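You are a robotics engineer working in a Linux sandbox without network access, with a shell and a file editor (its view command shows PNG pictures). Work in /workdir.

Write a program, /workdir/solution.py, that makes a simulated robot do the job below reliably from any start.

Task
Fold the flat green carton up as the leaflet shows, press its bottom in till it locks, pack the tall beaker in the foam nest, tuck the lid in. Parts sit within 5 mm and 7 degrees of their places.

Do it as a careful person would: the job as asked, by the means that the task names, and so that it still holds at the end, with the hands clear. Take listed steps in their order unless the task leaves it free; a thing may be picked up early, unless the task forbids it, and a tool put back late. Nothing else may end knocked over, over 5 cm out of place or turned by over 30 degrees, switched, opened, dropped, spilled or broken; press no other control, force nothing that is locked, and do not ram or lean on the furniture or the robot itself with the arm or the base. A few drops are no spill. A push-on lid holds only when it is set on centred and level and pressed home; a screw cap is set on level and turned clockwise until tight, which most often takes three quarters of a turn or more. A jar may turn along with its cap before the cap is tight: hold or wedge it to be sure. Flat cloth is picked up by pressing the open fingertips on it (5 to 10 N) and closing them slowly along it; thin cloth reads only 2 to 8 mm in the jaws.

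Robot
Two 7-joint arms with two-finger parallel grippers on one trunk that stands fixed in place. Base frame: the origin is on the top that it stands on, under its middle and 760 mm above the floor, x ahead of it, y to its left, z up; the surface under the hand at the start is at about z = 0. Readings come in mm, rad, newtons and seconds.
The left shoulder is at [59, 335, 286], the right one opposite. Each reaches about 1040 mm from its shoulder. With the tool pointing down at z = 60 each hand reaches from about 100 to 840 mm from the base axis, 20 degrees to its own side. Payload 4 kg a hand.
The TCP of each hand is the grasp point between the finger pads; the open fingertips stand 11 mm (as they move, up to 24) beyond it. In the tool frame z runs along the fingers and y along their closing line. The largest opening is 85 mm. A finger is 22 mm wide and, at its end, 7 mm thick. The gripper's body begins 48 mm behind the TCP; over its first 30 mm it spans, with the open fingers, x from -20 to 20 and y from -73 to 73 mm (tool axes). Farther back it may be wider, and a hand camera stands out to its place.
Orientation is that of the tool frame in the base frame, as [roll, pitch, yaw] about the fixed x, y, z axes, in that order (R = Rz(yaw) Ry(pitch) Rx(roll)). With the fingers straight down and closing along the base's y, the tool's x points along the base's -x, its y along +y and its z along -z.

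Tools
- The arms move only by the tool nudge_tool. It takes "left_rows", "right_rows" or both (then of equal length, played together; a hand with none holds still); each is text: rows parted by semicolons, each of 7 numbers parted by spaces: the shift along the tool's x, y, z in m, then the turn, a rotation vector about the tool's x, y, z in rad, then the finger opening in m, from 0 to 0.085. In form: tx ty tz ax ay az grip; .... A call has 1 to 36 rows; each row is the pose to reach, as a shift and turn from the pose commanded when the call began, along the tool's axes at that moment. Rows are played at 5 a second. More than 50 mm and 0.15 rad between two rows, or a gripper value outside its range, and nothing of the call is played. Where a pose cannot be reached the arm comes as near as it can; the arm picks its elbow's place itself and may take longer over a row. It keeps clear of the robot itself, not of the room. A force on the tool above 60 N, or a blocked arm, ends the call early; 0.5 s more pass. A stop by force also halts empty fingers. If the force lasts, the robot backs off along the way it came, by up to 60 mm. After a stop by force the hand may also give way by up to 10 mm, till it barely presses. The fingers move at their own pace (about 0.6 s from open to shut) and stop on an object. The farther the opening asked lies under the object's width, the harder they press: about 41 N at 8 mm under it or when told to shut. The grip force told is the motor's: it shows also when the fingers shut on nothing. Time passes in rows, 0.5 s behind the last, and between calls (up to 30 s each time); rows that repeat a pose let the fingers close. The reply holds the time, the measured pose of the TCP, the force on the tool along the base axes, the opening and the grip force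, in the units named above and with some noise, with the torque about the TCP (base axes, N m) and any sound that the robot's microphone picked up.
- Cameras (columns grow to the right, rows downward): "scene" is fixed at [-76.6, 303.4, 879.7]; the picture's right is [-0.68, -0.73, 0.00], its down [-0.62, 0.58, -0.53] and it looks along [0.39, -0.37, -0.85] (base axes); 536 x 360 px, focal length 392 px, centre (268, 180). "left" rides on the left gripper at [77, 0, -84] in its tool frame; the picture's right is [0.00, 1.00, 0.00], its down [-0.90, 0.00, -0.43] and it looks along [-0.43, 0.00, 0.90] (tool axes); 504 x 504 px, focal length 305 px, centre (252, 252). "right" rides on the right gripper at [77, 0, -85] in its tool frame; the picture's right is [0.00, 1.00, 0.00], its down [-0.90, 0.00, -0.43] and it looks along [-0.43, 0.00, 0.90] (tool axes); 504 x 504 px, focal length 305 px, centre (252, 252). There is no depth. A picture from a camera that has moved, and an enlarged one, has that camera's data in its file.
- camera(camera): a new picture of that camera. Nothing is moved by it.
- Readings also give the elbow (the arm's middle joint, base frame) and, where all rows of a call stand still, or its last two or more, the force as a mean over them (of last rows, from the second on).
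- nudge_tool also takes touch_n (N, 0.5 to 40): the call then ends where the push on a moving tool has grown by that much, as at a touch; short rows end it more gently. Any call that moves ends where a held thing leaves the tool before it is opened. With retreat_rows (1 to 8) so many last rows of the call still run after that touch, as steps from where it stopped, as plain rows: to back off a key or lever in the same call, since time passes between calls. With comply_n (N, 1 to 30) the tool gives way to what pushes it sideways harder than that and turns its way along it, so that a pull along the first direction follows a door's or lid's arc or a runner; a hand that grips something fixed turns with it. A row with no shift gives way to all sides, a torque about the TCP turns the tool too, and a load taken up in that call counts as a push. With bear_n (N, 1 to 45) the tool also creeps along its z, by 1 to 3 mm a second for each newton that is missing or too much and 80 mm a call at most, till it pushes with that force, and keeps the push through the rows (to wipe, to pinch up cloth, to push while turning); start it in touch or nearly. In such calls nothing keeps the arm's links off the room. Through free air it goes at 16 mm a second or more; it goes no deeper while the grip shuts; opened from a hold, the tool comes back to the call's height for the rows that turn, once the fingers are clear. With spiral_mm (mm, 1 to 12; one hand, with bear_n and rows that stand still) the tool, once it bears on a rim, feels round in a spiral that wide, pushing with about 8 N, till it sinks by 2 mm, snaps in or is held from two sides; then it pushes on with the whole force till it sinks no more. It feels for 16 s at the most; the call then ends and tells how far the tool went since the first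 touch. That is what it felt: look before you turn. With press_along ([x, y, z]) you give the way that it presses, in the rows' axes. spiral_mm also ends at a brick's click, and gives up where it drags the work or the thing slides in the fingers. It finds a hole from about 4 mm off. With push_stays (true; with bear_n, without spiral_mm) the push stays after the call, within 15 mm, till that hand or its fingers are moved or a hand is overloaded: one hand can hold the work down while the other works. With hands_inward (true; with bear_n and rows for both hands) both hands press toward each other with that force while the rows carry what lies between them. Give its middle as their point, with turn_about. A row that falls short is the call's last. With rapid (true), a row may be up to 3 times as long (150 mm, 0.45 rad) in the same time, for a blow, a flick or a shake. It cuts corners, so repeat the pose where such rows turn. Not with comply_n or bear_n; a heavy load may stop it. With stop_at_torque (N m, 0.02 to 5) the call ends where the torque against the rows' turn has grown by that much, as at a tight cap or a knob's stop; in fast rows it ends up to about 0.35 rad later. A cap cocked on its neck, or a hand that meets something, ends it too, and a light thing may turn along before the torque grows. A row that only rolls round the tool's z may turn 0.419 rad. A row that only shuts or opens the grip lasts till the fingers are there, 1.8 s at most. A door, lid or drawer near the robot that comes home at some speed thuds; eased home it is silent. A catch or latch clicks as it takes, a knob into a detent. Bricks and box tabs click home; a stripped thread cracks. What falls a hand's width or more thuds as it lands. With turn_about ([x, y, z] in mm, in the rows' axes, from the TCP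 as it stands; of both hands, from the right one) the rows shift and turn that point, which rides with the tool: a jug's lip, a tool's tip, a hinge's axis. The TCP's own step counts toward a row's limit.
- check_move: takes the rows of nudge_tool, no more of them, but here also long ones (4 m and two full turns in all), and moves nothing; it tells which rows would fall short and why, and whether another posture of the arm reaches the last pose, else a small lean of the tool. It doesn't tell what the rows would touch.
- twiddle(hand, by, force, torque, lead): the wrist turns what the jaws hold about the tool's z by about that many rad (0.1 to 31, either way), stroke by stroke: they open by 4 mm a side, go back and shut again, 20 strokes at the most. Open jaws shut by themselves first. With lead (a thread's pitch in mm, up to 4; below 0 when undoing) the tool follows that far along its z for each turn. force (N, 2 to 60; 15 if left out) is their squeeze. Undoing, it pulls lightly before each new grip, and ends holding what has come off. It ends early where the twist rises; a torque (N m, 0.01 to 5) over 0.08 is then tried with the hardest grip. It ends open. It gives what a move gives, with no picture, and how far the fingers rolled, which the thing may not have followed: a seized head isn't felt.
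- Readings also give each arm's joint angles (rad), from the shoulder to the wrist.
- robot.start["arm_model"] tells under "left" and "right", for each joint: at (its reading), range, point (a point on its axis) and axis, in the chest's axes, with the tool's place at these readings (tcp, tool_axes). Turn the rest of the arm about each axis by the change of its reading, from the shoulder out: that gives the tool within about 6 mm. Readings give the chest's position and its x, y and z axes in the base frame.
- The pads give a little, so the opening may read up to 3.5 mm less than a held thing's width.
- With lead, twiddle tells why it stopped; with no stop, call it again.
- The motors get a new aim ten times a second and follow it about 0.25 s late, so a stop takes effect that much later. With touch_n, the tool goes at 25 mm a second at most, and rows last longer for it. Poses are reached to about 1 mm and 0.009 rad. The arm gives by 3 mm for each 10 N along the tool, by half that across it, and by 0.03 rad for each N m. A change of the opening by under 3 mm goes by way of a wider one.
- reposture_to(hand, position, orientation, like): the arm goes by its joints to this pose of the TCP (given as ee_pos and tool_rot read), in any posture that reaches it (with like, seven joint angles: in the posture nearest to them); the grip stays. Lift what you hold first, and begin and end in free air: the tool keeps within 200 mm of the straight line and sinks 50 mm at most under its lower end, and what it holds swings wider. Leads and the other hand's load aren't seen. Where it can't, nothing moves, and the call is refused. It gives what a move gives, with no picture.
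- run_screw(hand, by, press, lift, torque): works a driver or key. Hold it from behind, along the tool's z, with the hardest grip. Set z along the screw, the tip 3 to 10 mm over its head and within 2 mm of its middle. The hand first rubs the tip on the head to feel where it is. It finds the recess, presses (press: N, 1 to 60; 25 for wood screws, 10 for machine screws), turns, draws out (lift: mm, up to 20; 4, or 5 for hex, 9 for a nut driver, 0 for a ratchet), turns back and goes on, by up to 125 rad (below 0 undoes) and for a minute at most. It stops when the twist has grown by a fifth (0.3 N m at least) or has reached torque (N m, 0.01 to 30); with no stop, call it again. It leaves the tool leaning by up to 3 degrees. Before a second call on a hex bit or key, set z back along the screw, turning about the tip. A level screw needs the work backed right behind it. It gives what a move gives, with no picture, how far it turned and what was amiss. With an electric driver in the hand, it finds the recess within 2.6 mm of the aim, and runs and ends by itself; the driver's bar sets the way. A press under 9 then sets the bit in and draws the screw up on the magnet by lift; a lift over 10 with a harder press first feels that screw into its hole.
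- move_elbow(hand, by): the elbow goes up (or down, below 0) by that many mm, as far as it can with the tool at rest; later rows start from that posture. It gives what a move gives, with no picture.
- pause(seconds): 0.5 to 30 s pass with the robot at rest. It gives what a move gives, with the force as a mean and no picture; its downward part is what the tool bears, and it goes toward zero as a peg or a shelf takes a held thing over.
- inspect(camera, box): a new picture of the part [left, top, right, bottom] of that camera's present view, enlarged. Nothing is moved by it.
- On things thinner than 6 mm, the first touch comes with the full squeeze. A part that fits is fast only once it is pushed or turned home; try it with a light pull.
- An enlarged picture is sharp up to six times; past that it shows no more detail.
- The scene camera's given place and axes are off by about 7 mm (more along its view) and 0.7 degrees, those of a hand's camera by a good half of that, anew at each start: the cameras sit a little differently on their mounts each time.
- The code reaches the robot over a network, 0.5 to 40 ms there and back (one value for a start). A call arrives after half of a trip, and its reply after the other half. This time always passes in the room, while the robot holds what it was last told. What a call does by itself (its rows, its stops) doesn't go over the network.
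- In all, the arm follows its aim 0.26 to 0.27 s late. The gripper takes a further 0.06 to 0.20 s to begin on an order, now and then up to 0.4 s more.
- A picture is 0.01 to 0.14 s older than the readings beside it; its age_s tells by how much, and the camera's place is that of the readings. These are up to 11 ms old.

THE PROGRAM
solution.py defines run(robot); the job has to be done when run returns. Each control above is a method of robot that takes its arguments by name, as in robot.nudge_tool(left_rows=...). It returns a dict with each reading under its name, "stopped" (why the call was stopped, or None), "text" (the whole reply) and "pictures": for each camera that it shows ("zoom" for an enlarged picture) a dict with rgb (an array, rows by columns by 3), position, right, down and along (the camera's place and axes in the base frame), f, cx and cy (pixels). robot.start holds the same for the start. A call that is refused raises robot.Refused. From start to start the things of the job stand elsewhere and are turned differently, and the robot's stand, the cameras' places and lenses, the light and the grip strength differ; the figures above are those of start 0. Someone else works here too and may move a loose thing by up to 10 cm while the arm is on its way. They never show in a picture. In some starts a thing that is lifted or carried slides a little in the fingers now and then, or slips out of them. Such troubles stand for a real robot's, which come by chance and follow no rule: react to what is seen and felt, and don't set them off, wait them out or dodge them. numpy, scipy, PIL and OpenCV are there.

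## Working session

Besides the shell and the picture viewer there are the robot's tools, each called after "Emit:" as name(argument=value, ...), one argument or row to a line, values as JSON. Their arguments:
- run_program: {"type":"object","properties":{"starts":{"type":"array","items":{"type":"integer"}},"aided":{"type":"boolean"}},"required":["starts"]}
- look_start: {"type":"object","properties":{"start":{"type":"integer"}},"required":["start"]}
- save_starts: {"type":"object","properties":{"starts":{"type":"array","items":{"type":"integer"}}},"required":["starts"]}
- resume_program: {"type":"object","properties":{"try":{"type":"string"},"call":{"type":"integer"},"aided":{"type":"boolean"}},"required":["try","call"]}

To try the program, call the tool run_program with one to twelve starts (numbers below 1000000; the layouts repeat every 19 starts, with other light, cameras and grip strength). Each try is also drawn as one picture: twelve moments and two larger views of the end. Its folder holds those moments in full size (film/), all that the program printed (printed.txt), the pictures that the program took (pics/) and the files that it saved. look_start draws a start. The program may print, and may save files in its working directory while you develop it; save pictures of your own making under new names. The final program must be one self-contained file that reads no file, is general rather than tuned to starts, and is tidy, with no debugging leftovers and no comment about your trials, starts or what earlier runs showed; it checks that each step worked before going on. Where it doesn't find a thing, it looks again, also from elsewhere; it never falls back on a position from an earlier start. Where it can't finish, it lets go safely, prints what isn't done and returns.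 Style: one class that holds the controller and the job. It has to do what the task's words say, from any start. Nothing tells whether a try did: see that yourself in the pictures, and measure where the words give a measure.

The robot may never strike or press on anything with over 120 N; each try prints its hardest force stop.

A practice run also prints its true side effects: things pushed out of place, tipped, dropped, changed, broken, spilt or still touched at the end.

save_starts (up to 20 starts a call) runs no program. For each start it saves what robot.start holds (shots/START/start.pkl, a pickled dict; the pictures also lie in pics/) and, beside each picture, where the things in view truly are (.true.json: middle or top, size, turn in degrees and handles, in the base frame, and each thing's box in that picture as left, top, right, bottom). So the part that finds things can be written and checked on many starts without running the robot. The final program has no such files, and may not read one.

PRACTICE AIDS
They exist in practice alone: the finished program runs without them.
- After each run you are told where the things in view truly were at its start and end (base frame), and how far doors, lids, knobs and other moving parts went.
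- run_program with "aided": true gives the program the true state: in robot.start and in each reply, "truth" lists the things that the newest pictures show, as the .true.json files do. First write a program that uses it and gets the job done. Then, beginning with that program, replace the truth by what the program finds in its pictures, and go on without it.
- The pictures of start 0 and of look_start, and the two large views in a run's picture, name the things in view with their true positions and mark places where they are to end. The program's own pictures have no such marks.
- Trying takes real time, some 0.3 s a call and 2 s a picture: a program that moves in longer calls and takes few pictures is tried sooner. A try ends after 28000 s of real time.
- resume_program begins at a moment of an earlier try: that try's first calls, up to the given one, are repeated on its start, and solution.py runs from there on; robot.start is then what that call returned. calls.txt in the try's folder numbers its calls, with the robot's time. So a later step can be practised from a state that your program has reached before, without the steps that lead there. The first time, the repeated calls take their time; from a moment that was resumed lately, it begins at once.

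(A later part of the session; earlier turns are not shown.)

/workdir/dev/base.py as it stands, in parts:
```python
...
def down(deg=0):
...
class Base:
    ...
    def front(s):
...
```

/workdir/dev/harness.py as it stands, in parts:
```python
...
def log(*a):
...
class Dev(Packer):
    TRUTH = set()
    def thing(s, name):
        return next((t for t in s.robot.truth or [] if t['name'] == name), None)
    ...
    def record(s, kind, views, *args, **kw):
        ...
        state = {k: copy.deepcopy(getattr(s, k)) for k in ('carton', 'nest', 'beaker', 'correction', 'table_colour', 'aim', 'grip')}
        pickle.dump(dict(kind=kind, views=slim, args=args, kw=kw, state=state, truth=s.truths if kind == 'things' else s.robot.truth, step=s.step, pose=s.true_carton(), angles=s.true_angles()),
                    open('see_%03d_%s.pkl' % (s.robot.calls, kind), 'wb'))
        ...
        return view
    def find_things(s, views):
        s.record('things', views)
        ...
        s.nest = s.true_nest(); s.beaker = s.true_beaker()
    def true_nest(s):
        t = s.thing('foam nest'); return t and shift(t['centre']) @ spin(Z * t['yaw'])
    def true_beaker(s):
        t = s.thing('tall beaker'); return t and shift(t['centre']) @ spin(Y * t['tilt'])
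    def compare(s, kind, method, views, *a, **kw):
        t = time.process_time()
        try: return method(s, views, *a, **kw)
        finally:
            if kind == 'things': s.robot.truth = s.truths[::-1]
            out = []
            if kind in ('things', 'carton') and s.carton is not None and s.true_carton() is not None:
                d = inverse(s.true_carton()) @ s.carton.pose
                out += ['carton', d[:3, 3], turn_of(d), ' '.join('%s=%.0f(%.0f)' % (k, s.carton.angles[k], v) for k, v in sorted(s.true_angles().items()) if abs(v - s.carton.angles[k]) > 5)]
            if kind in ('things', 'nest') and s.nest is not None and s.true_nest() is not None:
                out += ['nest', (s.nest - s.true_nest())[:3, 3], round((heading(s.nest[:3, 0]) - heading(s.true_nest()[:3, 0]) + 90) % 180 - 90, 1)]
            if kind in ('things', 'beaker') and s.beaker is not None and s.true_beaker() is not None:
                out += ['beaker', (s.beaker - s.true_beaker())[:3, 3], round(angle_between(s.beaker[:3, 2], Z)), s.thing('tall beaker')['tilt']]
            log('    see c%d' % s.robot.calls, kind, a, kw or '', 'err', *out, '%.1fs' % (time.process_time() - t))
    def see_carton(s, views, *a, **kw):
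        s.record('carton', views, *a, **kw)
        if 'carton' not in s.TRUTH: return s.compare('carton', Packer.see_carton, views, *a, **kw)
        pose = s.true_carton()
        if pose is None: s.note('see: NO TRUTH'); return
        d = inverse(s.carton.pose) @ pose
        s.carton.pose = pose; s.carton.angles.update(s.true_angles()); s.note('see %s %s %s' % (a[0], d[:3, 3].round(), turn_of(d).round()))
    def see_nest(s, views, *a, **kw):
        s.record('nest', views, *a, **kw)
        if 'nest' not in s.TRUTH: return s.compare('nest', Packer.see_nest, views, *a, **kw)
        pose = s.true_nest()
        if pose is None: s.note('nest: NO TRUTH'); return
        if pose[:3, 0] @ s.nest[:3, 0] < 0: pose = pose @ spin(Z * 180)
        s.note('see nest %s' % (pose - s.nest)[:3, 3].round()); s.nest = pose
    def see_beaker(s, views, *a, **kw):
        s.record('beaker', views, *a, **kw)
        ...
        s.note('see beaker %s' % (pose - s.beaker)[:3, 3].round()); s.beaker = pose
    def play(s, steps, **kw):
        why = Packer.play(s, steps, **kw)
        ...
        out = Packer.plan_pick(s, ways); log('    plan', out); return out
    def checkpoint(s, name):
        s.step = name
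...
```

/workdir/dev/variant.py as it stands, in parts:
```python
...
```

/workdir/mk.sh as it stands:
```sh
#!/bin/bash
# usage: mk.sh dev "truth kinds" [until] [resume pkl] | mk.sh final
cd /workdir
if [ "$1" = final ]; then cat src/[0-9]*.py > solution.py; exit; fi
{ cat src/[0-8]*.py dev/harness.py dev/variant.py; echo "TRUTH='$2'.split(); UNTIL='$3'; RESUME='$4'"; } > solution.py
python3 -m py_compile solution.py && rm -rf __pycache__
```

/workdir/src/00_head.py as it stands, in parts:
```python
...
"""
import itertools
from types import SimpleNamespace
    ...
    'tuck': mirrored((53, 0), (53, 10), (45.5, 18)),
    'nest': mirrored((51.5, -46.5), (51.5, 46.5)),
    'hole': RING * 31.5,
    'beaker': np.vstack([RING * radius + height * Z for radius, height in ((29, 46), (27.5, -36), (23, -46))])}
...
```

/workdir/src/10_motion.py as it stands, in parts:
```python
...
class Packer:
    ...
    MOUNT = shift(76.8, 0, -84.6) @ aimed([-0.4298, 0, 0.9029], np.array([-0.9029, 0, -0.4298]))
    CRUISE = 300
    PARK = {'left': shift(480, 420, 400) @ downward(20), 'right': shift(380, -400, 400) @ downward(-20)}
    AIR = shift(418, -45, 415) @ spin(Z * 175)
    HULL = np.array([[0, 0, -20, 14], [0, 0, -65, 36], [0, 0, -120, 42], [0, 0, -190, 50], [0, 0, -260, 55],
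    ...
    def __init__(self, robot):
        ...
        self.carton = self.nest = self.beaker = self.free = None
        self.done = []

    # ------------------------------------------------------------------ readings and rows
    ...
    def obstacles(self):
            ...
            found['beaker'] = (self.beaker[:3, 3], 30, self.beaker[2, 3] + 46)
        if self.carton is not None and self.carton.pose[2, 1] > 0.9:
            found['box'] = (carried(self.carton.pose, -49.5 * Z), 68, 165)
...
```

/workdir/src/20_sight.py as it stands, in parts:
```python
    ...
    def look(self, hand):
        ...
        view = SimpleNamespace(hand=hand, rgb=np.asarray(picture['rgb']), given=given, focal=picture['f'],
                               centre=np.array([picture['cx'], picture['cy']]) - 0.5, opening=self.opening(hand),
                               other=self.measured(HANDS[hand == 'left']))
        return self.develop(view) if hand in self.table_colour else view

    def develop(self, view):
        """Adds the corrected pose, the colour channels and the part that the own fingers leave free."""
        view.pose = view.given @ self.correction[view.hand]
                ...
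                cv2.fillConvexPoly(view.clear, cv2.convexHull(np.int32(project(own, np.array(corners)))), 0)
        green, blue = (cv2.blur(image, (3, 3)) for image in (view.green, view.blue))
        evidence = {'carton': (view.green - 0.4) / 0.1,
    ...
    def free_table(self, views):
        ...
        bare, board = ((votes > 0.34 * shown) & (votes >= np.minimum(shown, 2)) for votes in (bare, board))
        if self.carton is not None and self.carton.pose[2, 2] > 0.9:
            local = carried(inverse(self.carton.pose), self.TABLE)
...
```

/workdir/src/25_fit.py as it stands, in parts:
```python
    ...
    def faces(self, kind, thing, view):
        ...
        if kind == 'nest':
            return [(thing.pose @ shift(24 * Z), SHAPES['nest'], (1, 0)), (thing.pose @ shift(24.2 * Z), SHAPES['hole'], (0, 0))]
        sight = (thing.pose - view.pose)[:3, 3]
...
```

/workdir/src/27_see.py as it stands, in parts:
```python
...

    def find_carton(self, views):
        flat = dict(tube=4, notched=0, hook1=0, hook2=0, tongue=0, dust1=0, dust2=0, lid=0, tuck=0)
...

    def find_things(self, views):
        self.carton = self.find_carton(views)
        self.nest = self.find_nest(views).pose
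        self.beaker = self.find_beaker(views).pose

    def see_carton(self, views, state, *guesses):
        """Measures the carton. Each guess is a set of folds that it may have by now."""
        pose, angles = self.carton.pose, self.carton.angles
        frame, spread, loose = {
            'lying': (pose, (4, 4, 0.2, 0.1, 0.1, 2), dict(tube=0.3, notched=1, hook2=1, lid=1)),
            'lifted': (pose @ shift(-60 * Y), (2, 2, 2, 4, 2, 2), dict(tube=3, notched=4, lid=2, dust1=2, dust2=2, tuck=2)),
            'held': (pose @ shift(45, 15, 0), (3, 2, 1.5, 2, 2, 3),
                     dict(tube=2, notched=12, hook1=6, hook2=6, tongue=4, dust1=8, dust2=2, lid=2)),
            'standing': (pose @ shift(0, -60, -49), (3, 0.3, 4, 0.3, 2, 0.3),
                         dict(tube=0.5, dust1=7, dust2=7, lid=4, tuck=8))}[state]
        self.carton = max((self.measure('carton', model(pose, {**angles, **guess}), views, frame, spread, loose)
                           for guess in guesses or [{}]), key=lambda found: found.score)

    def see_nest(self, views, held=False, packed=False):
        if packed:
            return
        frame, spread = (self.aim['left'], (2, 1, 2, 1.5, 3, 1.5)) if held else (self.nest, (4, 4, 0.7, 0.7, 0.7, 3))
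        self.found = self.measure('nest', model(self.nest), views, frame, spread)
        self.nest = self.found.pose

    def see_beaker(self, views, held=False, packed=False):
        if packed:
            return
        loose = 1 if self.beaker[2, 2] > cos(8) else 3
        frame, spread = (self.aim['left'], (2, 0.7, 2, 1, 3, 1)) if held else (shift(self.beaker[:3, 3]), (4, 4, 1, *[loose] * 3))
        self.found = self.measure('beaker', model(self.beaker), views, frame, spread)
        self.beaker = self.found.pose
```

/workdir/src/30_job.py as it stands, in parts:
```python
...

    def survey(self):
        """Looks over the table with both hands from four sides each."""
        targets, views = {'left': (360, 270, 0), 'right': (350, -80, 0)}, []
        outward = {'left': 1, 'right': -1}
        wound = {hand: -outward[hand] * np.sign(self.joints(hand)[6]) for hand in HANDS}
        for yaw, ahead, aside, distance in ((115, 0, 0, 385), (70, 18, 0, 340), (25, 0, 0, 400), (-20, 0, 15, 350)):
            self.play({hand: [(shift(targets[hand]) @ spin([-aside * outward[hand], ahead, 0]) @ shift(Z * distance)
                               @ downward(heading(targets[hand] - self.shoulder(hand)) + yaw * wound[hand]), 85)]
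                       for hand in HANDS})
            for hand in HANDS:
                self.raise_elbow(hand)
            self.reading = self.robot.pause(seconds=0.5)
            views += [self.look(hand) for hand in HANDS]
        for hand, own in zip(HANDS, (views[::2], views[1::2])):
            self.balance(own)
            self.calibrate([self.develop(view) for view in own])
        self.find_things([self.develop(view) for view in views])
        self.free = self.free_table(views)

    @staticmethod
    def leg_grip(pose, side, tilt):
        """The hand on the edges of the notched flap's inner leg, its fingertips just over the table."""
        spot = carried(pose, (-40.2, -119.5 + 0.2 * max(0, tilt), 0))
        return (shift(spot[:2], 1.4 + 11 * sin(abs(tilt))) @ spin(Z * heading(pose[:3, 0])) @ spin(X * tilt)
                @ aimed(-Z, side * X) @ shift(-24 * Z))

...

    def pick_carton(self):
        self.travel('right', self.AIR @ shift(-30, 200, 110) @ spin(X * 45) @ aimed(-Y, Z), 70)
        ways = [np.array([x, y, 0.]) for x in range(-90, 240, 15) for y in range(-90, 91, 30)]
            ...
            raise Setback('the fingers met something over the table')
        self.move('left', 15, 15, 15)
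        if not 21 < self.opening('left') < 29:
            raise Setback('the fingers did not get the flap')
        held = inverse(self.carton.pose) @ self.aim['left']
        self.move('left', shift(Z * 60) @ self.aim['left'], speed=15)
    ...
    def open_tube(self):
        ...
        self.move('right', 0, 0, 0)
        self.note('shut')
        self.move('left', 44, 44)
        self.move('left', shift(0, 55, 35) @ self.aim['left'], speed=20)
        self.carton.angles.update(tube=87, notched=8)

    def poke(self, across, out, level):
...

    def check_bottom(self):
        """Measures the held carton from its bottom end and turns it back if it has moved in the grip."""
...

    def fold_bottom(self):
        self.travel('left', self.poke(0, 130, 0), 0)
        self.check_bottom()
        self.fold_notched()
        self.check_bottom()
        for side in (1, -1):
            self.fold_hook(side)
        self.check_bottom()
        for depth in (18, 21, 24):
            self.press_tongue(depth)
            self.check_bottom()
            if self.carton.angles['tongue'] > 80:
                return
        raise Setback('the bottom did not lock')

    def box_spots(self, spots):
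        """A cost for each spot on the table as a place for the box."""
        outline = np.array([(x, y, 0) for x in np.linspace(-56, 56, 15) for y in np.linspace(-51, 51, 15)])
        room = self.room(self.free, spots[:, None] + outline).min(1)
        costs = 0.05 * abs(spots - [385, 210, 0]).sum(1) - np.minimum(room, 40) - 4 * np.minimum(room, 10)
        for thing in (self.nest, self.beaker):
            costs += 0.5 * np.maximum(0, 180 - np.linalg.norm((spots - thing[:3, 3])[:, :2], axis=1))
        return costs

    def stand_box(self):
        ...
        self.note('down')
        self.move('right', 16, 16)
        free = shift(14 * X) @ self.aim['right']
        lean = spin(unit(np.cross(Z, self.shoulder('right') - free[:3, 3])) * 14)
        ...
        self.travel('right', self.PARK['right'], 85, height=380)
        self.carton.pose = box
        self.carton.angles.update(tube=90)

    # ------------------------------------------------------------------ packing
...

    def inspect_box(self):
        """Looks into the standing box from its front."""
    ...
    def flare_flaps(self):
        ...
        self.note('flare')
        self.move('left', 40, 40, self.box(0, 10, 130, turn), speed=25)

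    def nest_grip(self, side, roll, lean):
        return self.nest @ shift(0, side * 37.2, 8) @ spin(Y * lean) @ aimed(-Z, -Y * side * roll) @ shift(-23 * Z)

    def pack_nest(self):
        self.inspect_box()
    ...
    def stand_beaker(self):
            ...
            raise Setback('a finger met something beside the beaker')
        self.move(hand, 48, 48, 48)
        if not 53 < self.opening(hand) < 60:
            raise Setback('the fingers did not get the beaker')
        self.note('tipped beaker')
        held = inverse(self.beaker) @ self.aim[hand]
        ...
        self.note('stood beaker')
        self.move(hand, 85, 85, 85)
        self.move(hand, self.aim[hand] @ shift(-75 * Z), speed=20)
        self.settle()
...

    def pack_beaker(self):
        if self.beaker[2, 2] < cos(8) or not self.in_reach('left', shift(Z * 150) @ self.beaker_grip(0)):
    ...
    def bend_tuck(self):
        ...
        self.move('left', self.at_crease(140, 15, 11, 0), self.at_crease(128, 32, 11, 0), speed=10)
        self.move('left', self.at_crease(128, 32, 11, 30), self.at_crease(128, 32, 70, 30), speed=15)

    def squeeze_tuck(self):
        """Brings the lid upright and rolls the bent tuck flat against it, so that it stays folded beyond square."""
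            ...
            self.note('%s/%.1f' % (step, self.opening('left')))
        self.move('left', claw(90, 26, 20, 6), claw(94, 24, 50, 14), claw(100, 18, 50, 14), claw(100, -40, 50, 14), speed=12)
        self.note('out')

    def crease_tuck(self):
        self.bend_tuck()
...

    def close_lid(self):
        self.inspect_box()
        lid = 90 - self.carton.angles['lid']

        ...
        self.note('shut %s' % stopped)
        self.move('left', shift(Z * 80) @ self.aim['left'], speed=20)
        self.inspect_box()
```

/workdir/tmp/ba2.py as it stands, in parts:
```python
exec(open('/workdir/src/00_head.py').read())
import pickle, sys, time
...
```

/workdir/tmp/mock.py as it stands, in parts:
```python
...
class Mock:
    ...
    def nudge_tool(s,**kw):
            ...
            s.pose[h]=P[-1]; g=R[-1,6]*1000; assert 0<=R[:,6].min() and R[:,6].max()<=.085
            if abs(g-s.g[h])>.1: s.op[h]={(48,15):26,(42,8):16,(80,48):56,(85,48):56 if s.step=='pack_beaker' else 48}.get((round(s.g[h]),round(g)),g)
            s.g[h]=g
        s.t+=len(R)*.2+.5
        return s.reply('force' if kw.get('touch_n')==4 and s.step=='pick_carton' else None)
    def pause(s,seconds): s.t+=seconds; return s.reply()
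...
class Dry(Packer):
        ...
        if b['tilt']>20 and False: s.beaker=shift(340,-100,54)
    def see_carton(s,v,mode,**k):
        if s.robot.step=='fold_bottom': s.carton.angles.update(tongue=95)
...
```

```bash
cd /workdir && cp -r src tmp/src_v1 && python3 - <<'E'
exec(open('/workdir/tmp/ed.py').read())
sub('00_head.py',"mirrored((51.5, -46.5), (51.5, 46.5))","mirrored((51.2, -46.5), (51.2, 46.5))","RING * 31.5","RING * 31")
sub('25_fit.py',"shift(24 * Z)","shift(22.8 * Z)","shift(24.2 * Z)","shift(23 * Z)")
sub('10_motion.py','''        self.done = []
''','''        self.holding = {hand: None for hand in HANDS}
        self.held = np.eye(4)
        self.packed = []
        self.creased = self.finished = False
        self.tries = collections.Counter()
''',"if self.carton is not None and self.carton.pose[2, 1] > 0.9:","if self.carton is not None and self.standing():")
sub('00_head.py','import itertools','import collections\nimport itertools')
sub('20_sight.py','''opening=self.opening(hand),
                               other=self.measured(HANDS[hand == 'left']))''','''opening=self.opening(hand))''',
'''    def develop(self, view):
        """Adds the corrected pose, the colour channels and the part that the own fingers leave free."""''',
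'''    def develop(self, view, hidden=None):
        """Adds the corrected pose, the colour channels and the part that the fingers and a hidden body leave free."""''',
'''        green, blue = (cv2.blur(image, (3, 3))''','''        if hidden is not None:
            cv2.fillConvexPoly(view.clear, cv2.convexHull(np.int32(project(view, hidden))), 0)
        green, blue = (cv2.blur(image, (3, 3))''',
"self.carton.pose[2, 2] > 0.9:","not self.standing():")
s=open('/workdir/src/27_see.py').read()
s=s[:s.index('    def find_things')]+'''    def find_things(self, views):
        """Finds the things that are not packed yet. What is not found counts as a setback."""
        found = {'carton': self.find_carton(views)}
        if 'nest' not in self.packed:
            found['nest'] = self.find_nest(views)
        if 'beaker' not in self.packed:
            found['beaker'] = self.find_beaker(views)
        for kind, thing in found.items():
            if thing.support < (0.35 if kind == 'beaker' else 0.55):
                raise Setback('the %s is not seen on the table' % kind)
            setattr(self, kind, thing if kind == 'carton' else thing.pose)

    def see(self, kind, guesses, views, frame, spread, needed, loose=None):
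        """The best measure of a thing from these guesses, if it has the support that is needed."""
        found = max((self.measure(kind, guess, views, frame, spread, loose) for guess in guesses),
                    key=lambda thing: thing.score)
        if found.support < needed:
            raise Setback('the %s is not seen where it was' % kind)
        return found

    def see_carton(self, views, state, *guesses):
        """Measures the carton. Each guess is a set of folds that it may have by now."""
        pose, angles = self.carton.pose, self.carton.angles
        frame, spread, needed, loose = {
            'lying': (pose, (4, 4, 0.2, 0.1, 0.1, 2), 0.65, dict(tube=0.3, notched=1, hook2=1, lid=1)),
            'lifted': (pose @ shift(-60 * Y), (2, 2, 2, 4, 2, 2), 0.55, dict(tube=3, notched=4, lid=2, dust1=2, dust2=2, tuck=2)),
            'held': (pose @ shift(45, 15, 0), (3, 2, 1.5, 2, 2, 3), 0.4,
                     dict(tube=2, notched=12, hook1=6, hook2=6, tongue=4, dust1=8, dust2=2, lid=2)),
            'standing': (pose @ shift(0, -60, -49), (3, 0.3, 4, 0.3, 2, 0.3), 0.5,
                         dict(tube=0.5, dust1=7, dust2=7, lid=4, tuck=8))}[state]
        guesses = [model(pose, {**angles, **guess}) for guess in guesses or [{}]]
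        self.carton = self.see('carton', guesses, views, frame, spread, needed, loose)

    def see_nest(self, views, held=False):
        frame, spread, needed = ((self.aim['left'], (2, 1, 2, 1.5, 3, 1.5), 0.2) if held
                                 else (self.nest, (4, 4, 0.7, 0.7, 0.7, 3), 0.6))
        self.nest = self.see('nest', [model(self.nest)], views, frame, spread, needed).pose

    def see_beaker(self, views, held=False):
        lean = 1 if self.beaker[2, 2] > cos(8) else 3
        frame, spread, needed = ((self.aim['left'], (2, 0.7, 2, 1, 3, 1), 0.1) if held
                                 else (shift(self.beaker[:3, 3]), (4, 4, 1, lean, lean, lean), 0.3))
        self.beaker = self.see('beaker', [model(self.beaker)], views, frame, spread, needed).pose
'''
open('/workdir/src/27_see.py','w').write(s)
method('27_see.py','find_carton','''
    def standing(self):
        return self.carton.pose[2, 1] > 0.9

    def find_carton(self, views):
        """Looks for the flat carton or, once its bottom is locked, for the standing box."""
        if self.carton is not None and self.carton.angles['tongue'] > 80:
            stances = [model(spin(Z * yaw) @ shift(0, 49, 60.5) @ aimed(Y, Z), self.carton.angles) for yaw in range(0, 360, 15)]
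            return self.seek('carton', views, stances, 130, 110, (4, 4, 0.2, 0.1, 0.1, 2.5))
        flat = dict(tube=4, notched=0, hook1=0, hook2=0, tongue=0, dust1=0, dust2=0, lid=0, tuck=0)
        stances = [model(spin(Z * yaw) @ shift(65, -25, 8), flat) for yaw in range(0, 360, 15)]
        return self.seek('carton', views, stances, 4, 140, (5, 5, 0.2, 0.1, 0.1, 2.5))
''')
J='30_job.py'
method(J,'survey','''
    def survey(self):
        """Looks over the table with both hands from four sides each, from other places each time."""
        offset = np.array([(0, 0, 0), (-50, 70, 0), (40, -70, 0)])[(self.tries['survey'] - 1) % 3]
        targets, views = {'left': offset + (360, 270, 0), 'right': offset + (350, -80, 0)}, []
        outward = {'left': 1, 'right': -1}
        wound = {hand: -outward[hand] * np.sign(self.joints(hand)[6]) for hand in HANDS}
        for yaw, ahead, aside, distance in ((115, 0, 0, 385), (70, 18, 0, 340), (25, 0, 0, 400), (-20, 0, 15, 350)):
            poses = {hand: shift(targets[hand]) @ spin([-aside * outward[hand], ahead, 0]) @ shift(Z * distance)
                     @ downward(heading(targets[hand] - self.shoulder(hand)) + yaw * wound[hand]) for hand in HANDS}
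            if not views:
                for hand in HANDS:
                    self.travel(hand, poses[hand], 85, height=360)
            self.play({hand: [pose] for hand, pose in poses.items()})
            for hand in HANDS:
                self.raise_elbow(hand)
            self.reading = self.robot.pause(seconds=0.5)
            views += [self.look(hand) for hand in HANDS]
        for hand, own in zip(HANDS, (views[::2], views[1::2])):
            if hand not in self.table_colour:
                self.balance(own)
                self.calibrate([self.develop(view) for view in own])
        self.find_things([self.develop(view) for view in views])
        self.free = self.free_table(views)
''')
sub(J,'''        self.move('left', 15, 15, 15)
        if not 21 < self.opening('left') < 29:
            raise Setback('the fingers did not get the flap')
''','''        self.grasp('left', 'carton')
''','''    def pick_carton(self):
''','''    def grasp(self, hand, kind):
        self.move(hand, *[self.WIDTHS[kind][0]] * 3)
        self.holding[hand] = kind
        if not self.holds(hand):
            raise Setback('the fingers did not get the %s' % kind)

    def holds(self, hand):
        """Whether the hand still has what it took. The carton's wall is too thin to be felt, so it is looked for."""
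        if hand == 'right' and self.holding[hand] == 'carton':
            return self.agreement('carton', self.carton, [self.look(hand)]) > 0
        _, least, most = self.WIDTHS[self.holding[hand]]
        return least < self.opening(hand) < most

    def pick_carton(self):
''',
'''        self.note('shut')
        self.move('left', 44, 44)
        self.move('left', shift(0, 55, 35) @ self.aim['left'], speed=20)
        self.carton.angles.update(tube=87, notched=8)
''','''        self.see_carton([self.look(hand) for hand in HANDS], 'held', dict(tube=89, dust1=-15), dict(tube=20))
        if self.carton.angles['tube'] < 75:
            self.carton.angles.update(tube=10, dust1=0)
            raise Setback('the tube did not open')
        self.holding.update(left=None, right='carton')
        self.move('left', 44, 44)
        self.move('left', shift(0, 55, 35) @ self.aim['left'], speed=20)
        self.carton.angles.update(notched=3)
''')
method(J,'check_bottom','''
    def check_bottom(self, *guesses):
        """Measures the held carton from its bottom end and turns it back if it has moved in the grip."""
        views = [self.look('right')]
        for pose in (self.poke(0, 115, -70), self.poke(0, 100, -10) @ spin(Y * -10)):
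            self.move('left', (pose, 0), speed=30)
            self.settle()
            views.append(self.look('left'))
        self.see_carton(views, 'held', *guesses)
        if np.linalg.norm(turn_of(inverse(self.AIR) @ self.carton.pose)) > 5:
            self.move('left', self.poke(0, 130, -10))
            self.move('right', self.AIR @ inverse(self.carton.pose) @ self.aim['right'], speed=10, turn=3)
            self.carton.pose = self.AIR.copy()
''')
method(J,'fold_bottom','''
    def fold_bottom(self):
        """Folds the four flaps in the leaflet's order, each until it is seen to stay."""
        self.travel('left', self.poke(0, 130, 0), 0)
        self.check_bottom()
        presses = [24, 22, 20, 18]
        for _ in range(9):
            folds = self.carton.angles
            if folds['tongue'] > 80:
                return
            if folds['notched'] < 65:
                self.fold_notched()
                self.check_bottom(*(dict(notched=angle) for angle in (40, 96, 165)))
            elif min(folds['hook1'], folds['hook2']) < 60:
                for side, name in ((1, 'hook1'), (-1, 'hook2')):
                    if folds[name] < 60:
                        self.fold_hook(side)
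                self.check_bottom(*(dict(notched=100, hook1=one, hook2=other) for one, other in ((81, 81), (40, 81), (81, 40))))
            elif presses:
                self.press_tongue(presses.pop())
                self.check_bottom(dict(notched=100, hook1=84, hook2=84, tongue=48), dict(notched=91, hook1=91, hook2=91, tongue=91))
        if self.carton.angles['tongue'] <= 80:
            raise Setback('the bottom did not lock')
''')
sub(J,'''        self.move('right', 16, 16)
        free =''','''        self.holding['right'] = None
        self.carton.pose = box
        self.move('right', 16, 16)
        free =''','''        self.carton.pose = box
        self.carton.angles.update(tube=90)
''','''        self.carton.angles.update(tube=90, notched=90, hook1=90, hook2=90, tongue=90, dust1=-8)
        self.inspect_box()
''')
method(J,'inspect_box','''
    def inspect_box(self, *guesses):
        """Looks into the standing box from its front."""
        pose = self.carton.pose
        self.travel('left', self.viewpoint(self.box(0, 0, 0)[:3, 3], pose[:3, :3] @ [0, -1, -0.5],
                                           downward(heading(pose[:3, 2]))[:3, 1], 300), 85)
        self.settle()
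        view = self.look('left')
        self.see_carton([view], 'standing', *guesses)
        return view
''')
sub(J,'''        self.move('left', 40, 40, self.box(0, 10, 130, turn), speed=25)
''','''        self.move('left', 40, 40, self.box(0, 10, 130, turn), speed=25)
        self.inspect_box(dict(dust1=-16, dust2=-16))
''')
method(J,'pack_nest','''
    def pick_nest(self):
        """Takes the nest by its wall, one finger in the hole."""
        options = [(abs(way[2]) * 2, self.nest_grip(*way), way)
                   for way in itertools.product((1, -1), (1,), (0, -10, 10, -20, 20, -30, 30))]
        grip, way = self.choose('left', options, 42, ignore=('nest',))
        self.travel('left', shift(Z * 110) @ grip, 42)
        self.settle()
        self.see_nest([self.look('left')])
        grip = self.nest_grip(*way)
        self.arrive('left', shift(Z * 30) @ grip, speed=25)
        if self.feel('left', grip, limit=5):
            raise Setback('a finger landed on the nest')
        self.grasp('left', 'nest')
        self.held = inverse(self.aim['left']) @ self.nest @ spin(Z * (90 - 90 * way[0]))
        self.move('left', shift(Z * 40) @ self.aim['left'], speed=15)

    def insert_nest(self):
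        """Lowers the nest into the box as far as the fingers go and lets it slide down."""
        def over(front, up, tilt):
            return self.box(0, front, up, spin(X * tilt) @ aimed(Y, Z)) @ inverse(self.held)

        view = self.overlook(over(0, 0, 0))
        self.nest = self.aim['left'] @ self.held
        self.see_nest([view], held=True)
        self.held = inverse(self.aim['left']) @ self.nest
        body = np.vstack([SHAPES['nest'] * 1.03 + Z * height for height in (-24, 24)])
        self.see_carton([self.develop(view, carried(self.nest, body))], 'standing')
        self.move('left', over(25, 160, 2), over(10, 75, 2), speed=20)
        self.arrive('left', over(10, 45, 2), speed=10)
        self.move('left', over(10, 32, 2), over(-3.5, 31, 2), speed=5)
        self.note('nest')
        self.feel('left', over(-3.5, 16, 2), over(-2, -8, 0), limit=4)
        self.note('nest in')
        self.nest = self.aim['left'] @ self.held
        if self.nest[2, 3] > 122:
            raise Setback('the nest caught on the rim')
        self.probe('inserted')
        self.holding['left'] = None
        self.packed.append('nest')
        self.move('left', 40, 40, 40)
        self.move('left', shift(Z * 120) @ self.aim['left'], speed=25)
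        self.nest = self.box(0, 0, -94.5, aimed(Y, Z))
        self.inspect_box()
''')
sub(J,'''        self.move(hand, 48, 48, 48)
        if not 53 < self.opening(hand) < 60:
            raise Setback('the fingers did not get the beaker')
''','''        self.grasp(hand, 'beaker')
''','''        self.move(hand, 85, 85, 85)
        self.move(hand, self.aim[hand] @''','''        self.holding[hand] = None
        self.move(hand, 85, 85, 85)
        self.move(hand, self.aim[hand] @''')
method(J,'pack_beaker','''
    def pick_beaker(self):
        options = [(0.05 * angle_between(downward(yaw)[:3, 0], Y), self.beaker_grip(yaw), yaw) for yaw in range(0, 360, 30)]
        grip, yaw = self.choose('left', options, 80, ignore=('beaker',))
        self.travel('left', shift(Z * 110) @ grip, 80)
        self.settle()
        self.see_beaker([self.look('left')])
        grip = self.beaker_grip(yaw)
        self.arrive('left', shift(Z * 25) @ grip, speed=25)
        if self.feel('left', grip, limit=4):
            raise Setback('a finger landed on the beaker')
        self.grasp('left', 'beaker')
        self.held = inverse(self.aim['left']) @ self.beaker
        self.move('left', shift(Z * 30) @ self.aim['left'], speed=15)

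    def insert_beaker(self):
        """Lowers the beaker into the nest until it stands on the floor of the hole."""
        turn = downward(heading(self.carton.pose[:3, 2]) - 45)
        view = self.overlook(turn)
        self.beaker = self.aim['left'] @ self.held
        self.see_beaker([view], held=True)
        self.held = inverse(self.aim['left']) @ self.beaker
        self.see_carton([self.develop(view, carried(self.beaker, SHAPES['beaker'] * 1.05))], 'standing')
        foot = carried(self.held, -46 * Z)

        def over(height, front=0):
            return placed((*self.box(0, front, 0)[:2, 3], height), turn) @ shift(-foot)

        self.move('left', over(255, 25), over(170, 14), over(75, 14), speed=20)
        self.arrive('left', over(62), speed=10)
        touched = self.feel('left', over(10), limit=5)
        self.note('beaker %s' % touched)
        if not touched or carried(self.aim['left'], foot)[2] > 24:
            raise Setback('the beaker did not come to stand in the nest')
        self.beaker = self.aim['left'] @ self.held
        self.holding['left'] = None
        self.packed.append('beaker')
        self.move('left', 66, 66, 66)
        self.move('left', shift(Z * 140) @ self.aim['left'], speed=20)
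        self.inspect_box()
''')
sub(J,'''self.at_crease(128, 32, 70, 30), speed=15)
''','''self.at_crease(128, 32, 70, 30), speed=15)
        self.inspect_box(dict(lid=-35, tuck=84), {})
''','''        self.move('left', claw(90, 26, 20, 6), claw(94, 24, 50, 14), claw(100, 18, 50, 14), claw(100, -40, 50, 14), speed=12)
        self.note('out')
''','''        doubled = 1.8 < self.opening('left') < 6
        self.move('left', claw(90, 26, 20, 6), claw(94, 24, 50, 14), claw(100, 18, 50, 14), claw(100, -40, 50, 14), speed=12)
        self.carton.pose = self.carton.pose @ shift(4 * Z)
        self.inspect_box(dict(lid=-6, tuck=99 if doubled else 84), dict(lid=-30))
        self.creased = doubled
''')
method(J,'crease_tuck','''
    def fold_dust_flaps(self):
        for side, name in ((1, 'dust1'), (-1, 'dust2')):
            if self.carton.angles[name] < 35:
                self.fold_dust_flap(side)
        self.inspect_box(*(dict(dust1=one, dust2=other) for one, other in ((53, 53), (53, 0), (0, 53))))
''')
sub(J,'''    def close_lid(self):
        self.inspect_box()
''','''    def close_lid(self):
        """Pushes the lid over until the tuck has gone in behind the front wall."""
''','''        self.move('left', shift(Z * 80) @ self.aim['left'], speed=20)
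        self.inspect_box()
''','''        self.move('left', shift(Z * 80) @ self.aim['left'], speed=20)
        self.inspect_box(dict(lid=89, tuck=96, dust1=89, dust2=89), dict(lid=72, tuck=80, dust1=75, dust2=75),
                         dict(lid=46, tuck=70, dust1=58, dust2=58))
        self.finished = self.creased = self.carton.angles['lid'] > 84
''')
sub('10_motion.py','''    CRUISE = 300
''','''    CRUISE = 300
    WIDTHS = {'carton': (15, 21, 29), 'nest': (8, 11, 20), 'beaker': (48, 53, 60)}
''')
E
cat > src/40_run.py <<'E'

    # ------------------------------------------------------------------ the job

    def next_step(self):
        """What has to be done next, going by how things are."""
        if self.free is None:
            return self.survey
        folds = self.carton.angles
        if self.holding['right'] == 'carton':
            return self.stand_box if folds['tongue'] > 80 else self.fold_bottom
        if self.holding['left']:
            return {'carton': self.open_tube, 'nest': self.insert_nest, 'beaker': self.insert_beaker}[self.holding['left']]
        if not self.standing():
            return self.pick_carton
        if 'nest' not in self.packed:
            return self.pick_nest if self.tries['flare_flaps'] else self.flare_flaps
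        if 'beaker' not in self.packed:
            ready = self.beaker[2, 2] > cos(8) and self.in_reach('left', shift(Z * 150) @ self.beaker_grip(0))
            return self.pick_beaker if ready else self.stand_beaker
        if folds['tuck'] < 55:
            return self.bend_tuck
        if min(folds['dust1'], folds['dust2']) < 35:
            return self.fold_dust_flaps
        return self.close_lid if self.creased else self.squeeze_tuck

    def recover(self):
        """After a setback the empty hands back off and rise. If nothing is held, the table is looked over anew."""
        self.settle()
        for hand in HANDS:
            if self.holding[hand] and not self.holds(hand):
                self.holding[hand] = None
            if not self.holding[hand]:
                wider = min(85, max(self.grip[hand], self.opening(hand) + 14))
                self.play({hand: [wider, wider, self.aim[hand] @ shift(-90 * Z)]}, speed=15)
            elif self.holding[hand] != 'carton':
                self.play({hand: [self.lifted(hand, self.aim[hand], 330)]}, speed=15)
        if not any(self.holding.values()):
            self.free = None

    def work(self):
        while not self.finished:
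            step = self.next_step()
            self.tries[step.__name__] += 1
            if self.tries[step.__name__] > (9 if step == self.survey else 4):
                break
            try:
                self.perform(step)
            except (Setback, self.robot.Refused) as trouble:
                print('%s: %s' % (step.__name__, trouble))
                self.recover()

    def perform(self, step):
        step()

    def note(self, tag):
        pass

    def probe(self, tag):
        pass
E
cat > src/99_run.py <<'E'


def run(robot):
    Packer(robot).work()
E
```

```text
(no output)
```

```bash
cd /workdir && python3 - <<'E'
exec(open('/workdir/tmp/ed.py').read())
method('30_job.py','stand_beaker','''
    def pick_tipped(self):
        """Takes a beaker that is tipped, or too far off for the left hand, from its side."""
        hand = HANDS[int(self.beaker[1, 3] < -20)]
        self.travel(HANDS[hand == 'left'], self.PARK[HANDS[hand == 'left']], 85)
        options = [(abs(slant - 45) + 15 * (roll < 0), self.tipped_grip(slant, roll), (slant, roll))
                   for slant in (30, 40, 50, 60) for roll in (1, -1)]
        grip, way = self.choose(hand, options, 85, ignore=('beaker',))
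        self.travel(hand, grip @ shift(-110 * Z), 85)
        self.settle()
        self.see_beaker([self.look(hand)])
        grip = self.tipped_grip(*way)
        self.arrive(hand, grip @ shift(-55 * Z), speed=20)
        if self.feel(hand, grip, limit=5):
            raise Setback('a finger met something beside the beaker')
        self.grasp(hand, 'tipped beaker')
        self.note('tipped beaker')
        self.held = inverse(self.aim[hand]) @ self.beaker
        self.move(hand, shift(Z * 20) @ self.aim[hand] @ shift(-20 * Z), speed=10)

    def stand_beaker(self):
        """Stands the beaker on a free spot that the left hand reaches."""
        hand = HANDS[bool(self.holding['right'])]
        spots = self.TABLE[30:76:3, 30:140:3].reshape(-1, 3)
        room = np.minimum(self.room(self.free, spots), np.linalg.norm((spots - self.box(0, 0, 0)[:3, 3])[:, :2], axis=1) - 130)
        costs = -2 * np.minimum(room, 50) + 0.05 * np.linalg.norm(spots - [300, 0, 0], axis=1)
        options = [(costs[k], shift(spots[k] + 54 * Z) @ spin(Z * yaw) @ inverse(self.held), None)
                   for k in np.argsort(costs)[:40] for yaw in range(0, 360, 30)
                   if self.in_reach('left', shift(spots[k] + 100 * Z) @ downward(0))]
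        place, _ = self.choose(hand, options, 85, ignore=('beaker',))
        self.travel(hand, shift(Z * 25) @ place, height=260)
        self.settle()
        self.feel(hand, shift(-16 * Z) @ place, limit=3, speed=3)
        self.beaker = self.aim[hand] @ self.held
        self.note('stood beaker')
        self.holding[hand] = None
        self.move(hand, 85, 85, 85)
        self.move(hand, self.aim[hand] @ shift(-75 * Z), speed=20)
        self.settle()
        self.see_beaker([self.look(hand)])
        if hand == 'right':
            self.travel(hand, self.PARK[hand])
''')
sub('10_motion.py',"'beaker': (48, 53, 60)}","'beaker': (48, 53, 60), 'tipped beaker': (48, 52, 60)}")
sub('40_run.py','''        if self.holding['left']:
''','''        if 'tipped beaker' in self.holding.values():
            return self.stand_beaker
        if self.holding['left']:
''','if ready else self.stand_beaker','if ready else self.pick_tipped')
s=open('/workdir/dev/harness.py').read()
a=s.index("    def find_things(s, views):"); b=s.index("    def play(s, steps")
s=s[:a]+'''    def true_nest(s):
        t = s.thing('foam nest'); return t and shift(t['centre']) @ spin(Z * t['yaw'])
    def true_beaker(s):
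        t = s.thing('tall beaker'); return t and shift(t['centre']) @ spin(Y * t['tilt'])
    def measure(s, *a, **k):
        f = Packer.measure(s, *a, **k); s.scores.append('%.2f/%.0f' % (f.support, f.score)); return f
    def seek(s, *a, **k):
        f = Packer.seek(s, *a, **k); s.scores.append('%.2f' % f.support); return f
    def compare(s, kind, method, views, *a, **kw):
        s.robot.truth = s.truths[::-1] if s.robot.truth is not None else None
        s.record(kind, views, *a, **kw); s.scores = []
        before = copy.deepcopy(s.carton.pose if kind == 'carton' else getattr(s, kind, None))
        try: return method(s, views, *a, **kw)
        finally:
            out = []
            if kind != 'things': out += ['moved', (inverse(before) @ (s.carton.pose if kind == 'carton' else getattr(s, kind)))[:3, 3].round()]
            if kind in ('things', 'carton') and s.carton is not None:
                if s.true_carton() is not None:
                    d = inverse(s.true_carton()) @ s.carton.pose; out += ['err', d[:3, 3], turn_of(d).round()]
                t = s.true_angles()
                out += ['%s=%.0f' % (k, v) + ('(%.0f)' % t[k] if abs(t.get(k, v) - v) > 5 else '') for k, v in s.carton.angles.items()
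                        if abs(t.get(k, v) - v) > 5 or any(k in g for g in a[1:])]
            if kind in ('things', 'nest') and s.nest is not None and s.true_nest() is not None:
                out += ['nest', (s.nest - s.true_nest())[:3, 3], round((heading(s.nest[:3, 0]) - heading(s.true_nest()[:3, 0]) + 90) % 180 - 90), round(angle_between(s.nest[:3, 2], Z)), s.thing('foam nest')['tilt']]
            if kind in ('things', 'beaker') and s.beaker is not None and s.true_beaker() is not None:
                out += ['beaker', (s.beaker - s.true_beaker())[:3, 3], round(angle_between(s.beaker[:3, 2], Z)), s.thing('tall beaker')['tilt']]
            log('    see c%d' % s.robot.calls, kind[:4], *a[:1], *kw, *s.scores, *out); s.truths = []
    def find_things(s, views): s.compare('things', Packer.find_things, views)
    def see_carton(s, views, *a, **kw): s.compare('carton', Packer.see_carton, views, *a, **kw)
    def see_nest(s, views, *a, **kw): s.compare('nest', Packer.see_nest, views, *a, **kw)
    def see_beaker(s, views, *a, **kw): s.compare('beaker', Packer.see_beaker, views, *a, **kw)
    def probe(s, tag): s.record('probe', [s.look('left')], tag); s.truths = []
'''+s[b:s.index("    def checkpoint")]+'''    def perform(s, step):
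        s.step = name = step.__name__
        pickle.dump({k: v for k, v in vars(s).items() if k not in ('robot', 'truths') and not callable(v)} | dict(calls=s.robot.calls, truth=s.robot.truth), open('ckpt_%03d_%s.pkl' % (s.robot.calls, name), 'wb'))
        log(name, 'call', s.robot.calls, 't', s.reading['t'])
        if name == UNTIL or s.setbacks >= MOST: raise KeyboardInterrupt
        try: step()
        except (Setback, s.robot.Refused) as e:
            log('SETBACK c%d' % s.robot.calls, str(e)[:200]); s.note('fail nest beaker'); s.setbacks += 1; raise

def run(robot):
    global LOG
    LOG = open('log.txt', 'w')
    if RESUME:
        state = pickle.load(open('/workdir/runs/' + RESUME, 'rb'))
        p = Dev.__new__(Dev); p.robot = Counted(robot, state.pop('calls')); p.robot.truth = state.pop('truth'); vars(p).update(state)
        if 't' in robot.start and 'left_ee_pos' in robot.start: p.reading = robot.start
        p.tries[p.step] -= 1
    else:
        p = Dev(Counted(robot))
    p.setbacks = 0; p.truths = []; p.scores = []
    variant(p)
    try: p.work()
    except KeyboardInterrupt: pass
    except Exception as e: log(traceback.format_exc()); print(repr(e)[:200])
    p.note('end nest beaker'); log('FINISHED' if p.finished else 'UNFINISHED', p.reading['t'])
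'''
s=s.replace("    TRUTH = set()\n","").replace("truth=s.truths if kind == 'things' else s.robot.truth","truth=s.robot.truth and s.robot.truth[::-1]")
open('/workdir/dev/harness.py','w').write(s)
open('/workdir/mk.sh','w').write('''#!/bin/bash
# usage: mk.sh dev <most setbacks> [until] [resume pkl] | mk.sh final
cd /workdir
if [ "$1" = final ]; then cat src/[0-9]*.py > solution.py; exit; fi
{ cat src/[0-8]*.py dev/harness.py dev/variant.py; echo "MOST=$2; UNTIL='$3'; RESUME='$4'"; } > solution.py
python3 -m py_compile solution.py && rm -rf __pycache__
''')
m=open('/workdir/tmp/mock.py').read()
a=m.index("    def see_carton(s,v,mode"); 
m=m[:a]+'''    def see_carton(s,v,mode,*g):
        if g: s.carton.angles.update(g[{'fold_bottom':len(g)//3 if len(g)==3 and len(g[0])==1 else len(g)==2}.get(s.robot.step,0)])
    def see_nest(s,*a,**k): pass
    def see_beaker(s,*a,**k): pass
    def develop(s,v,h=None): return v
    def plan_pick(s,w):
        o=Packer.plan_pick(s,w); s.robot.msgs.append('%d,%d,%d,%d'%(*o[0][:2],o[1],o[2])); return o
    def perform(s,step):
        s.robot.step=step.__name__
        try: step()
        except Setback as e: s.robot.msgs.append(s.robot.step+' SETBACK '+str(e)); raise KeyboardInterrupt
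if __name__=='__main__':
  for k in (map(int,sys.argv[1:]) if sys.argv[1:] else range(19)):
    r=Mock(k); p=Dry(r); p.T=truths(k); p.looks=0
    try: p.work()
    except KeyboardInterrupt: pass
    print(k,p.finished,round(r.t),r.n,p.looks,' | '.join(r.msgs))
'''
m=m.replace("(85,48):56 if s.step=='pack_beaker' else 48}","(85,48):56 if s.step=='pick_tipped' else 48,(5,0):3 if s.step=='squeeze_tuck' else 0}")
m=m.replace("""        return s.reply('force' if kw.get('touch_n')==4 and s.step=='pick_carton' else None)""","""        if kw.get('touch_n')==5 and s.step=='insert_beaker': return s.reply('force')
        return s.reply('force' if kw.get('touch_n')==4 and s.step=='pick_carton' else None)""")
open('/workdir/tmp/mock.py','w').write(m)
E
export OMP_NUM_THREADS=1 OPENBLAS_NUM_THREADS=1; time python3 tmp/mock.py 0 3 4 14 2>&1 | cut -c1-400
```

```text
0 True 307 175 37 0,0,1,-15 | pick_carton:llimit -0.01 [367.  27. 251.] q7
3 True 344 194 39 0,0,1,-8
4 True 357 198 39 0,0,1,-22 | stand_beaker:rREPOSTURE [325.  11. 260.] | stand_beaker:rlimit -0.06 [325.  11. 136.] q7
14 True 309 175 37 0,0,1,0
real	0m13.234s
user	0m12.921s
sys	0m0.105s
```

```bash
cd /workdir && ./mk.sh dev 2
```

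```text
(no output)
```

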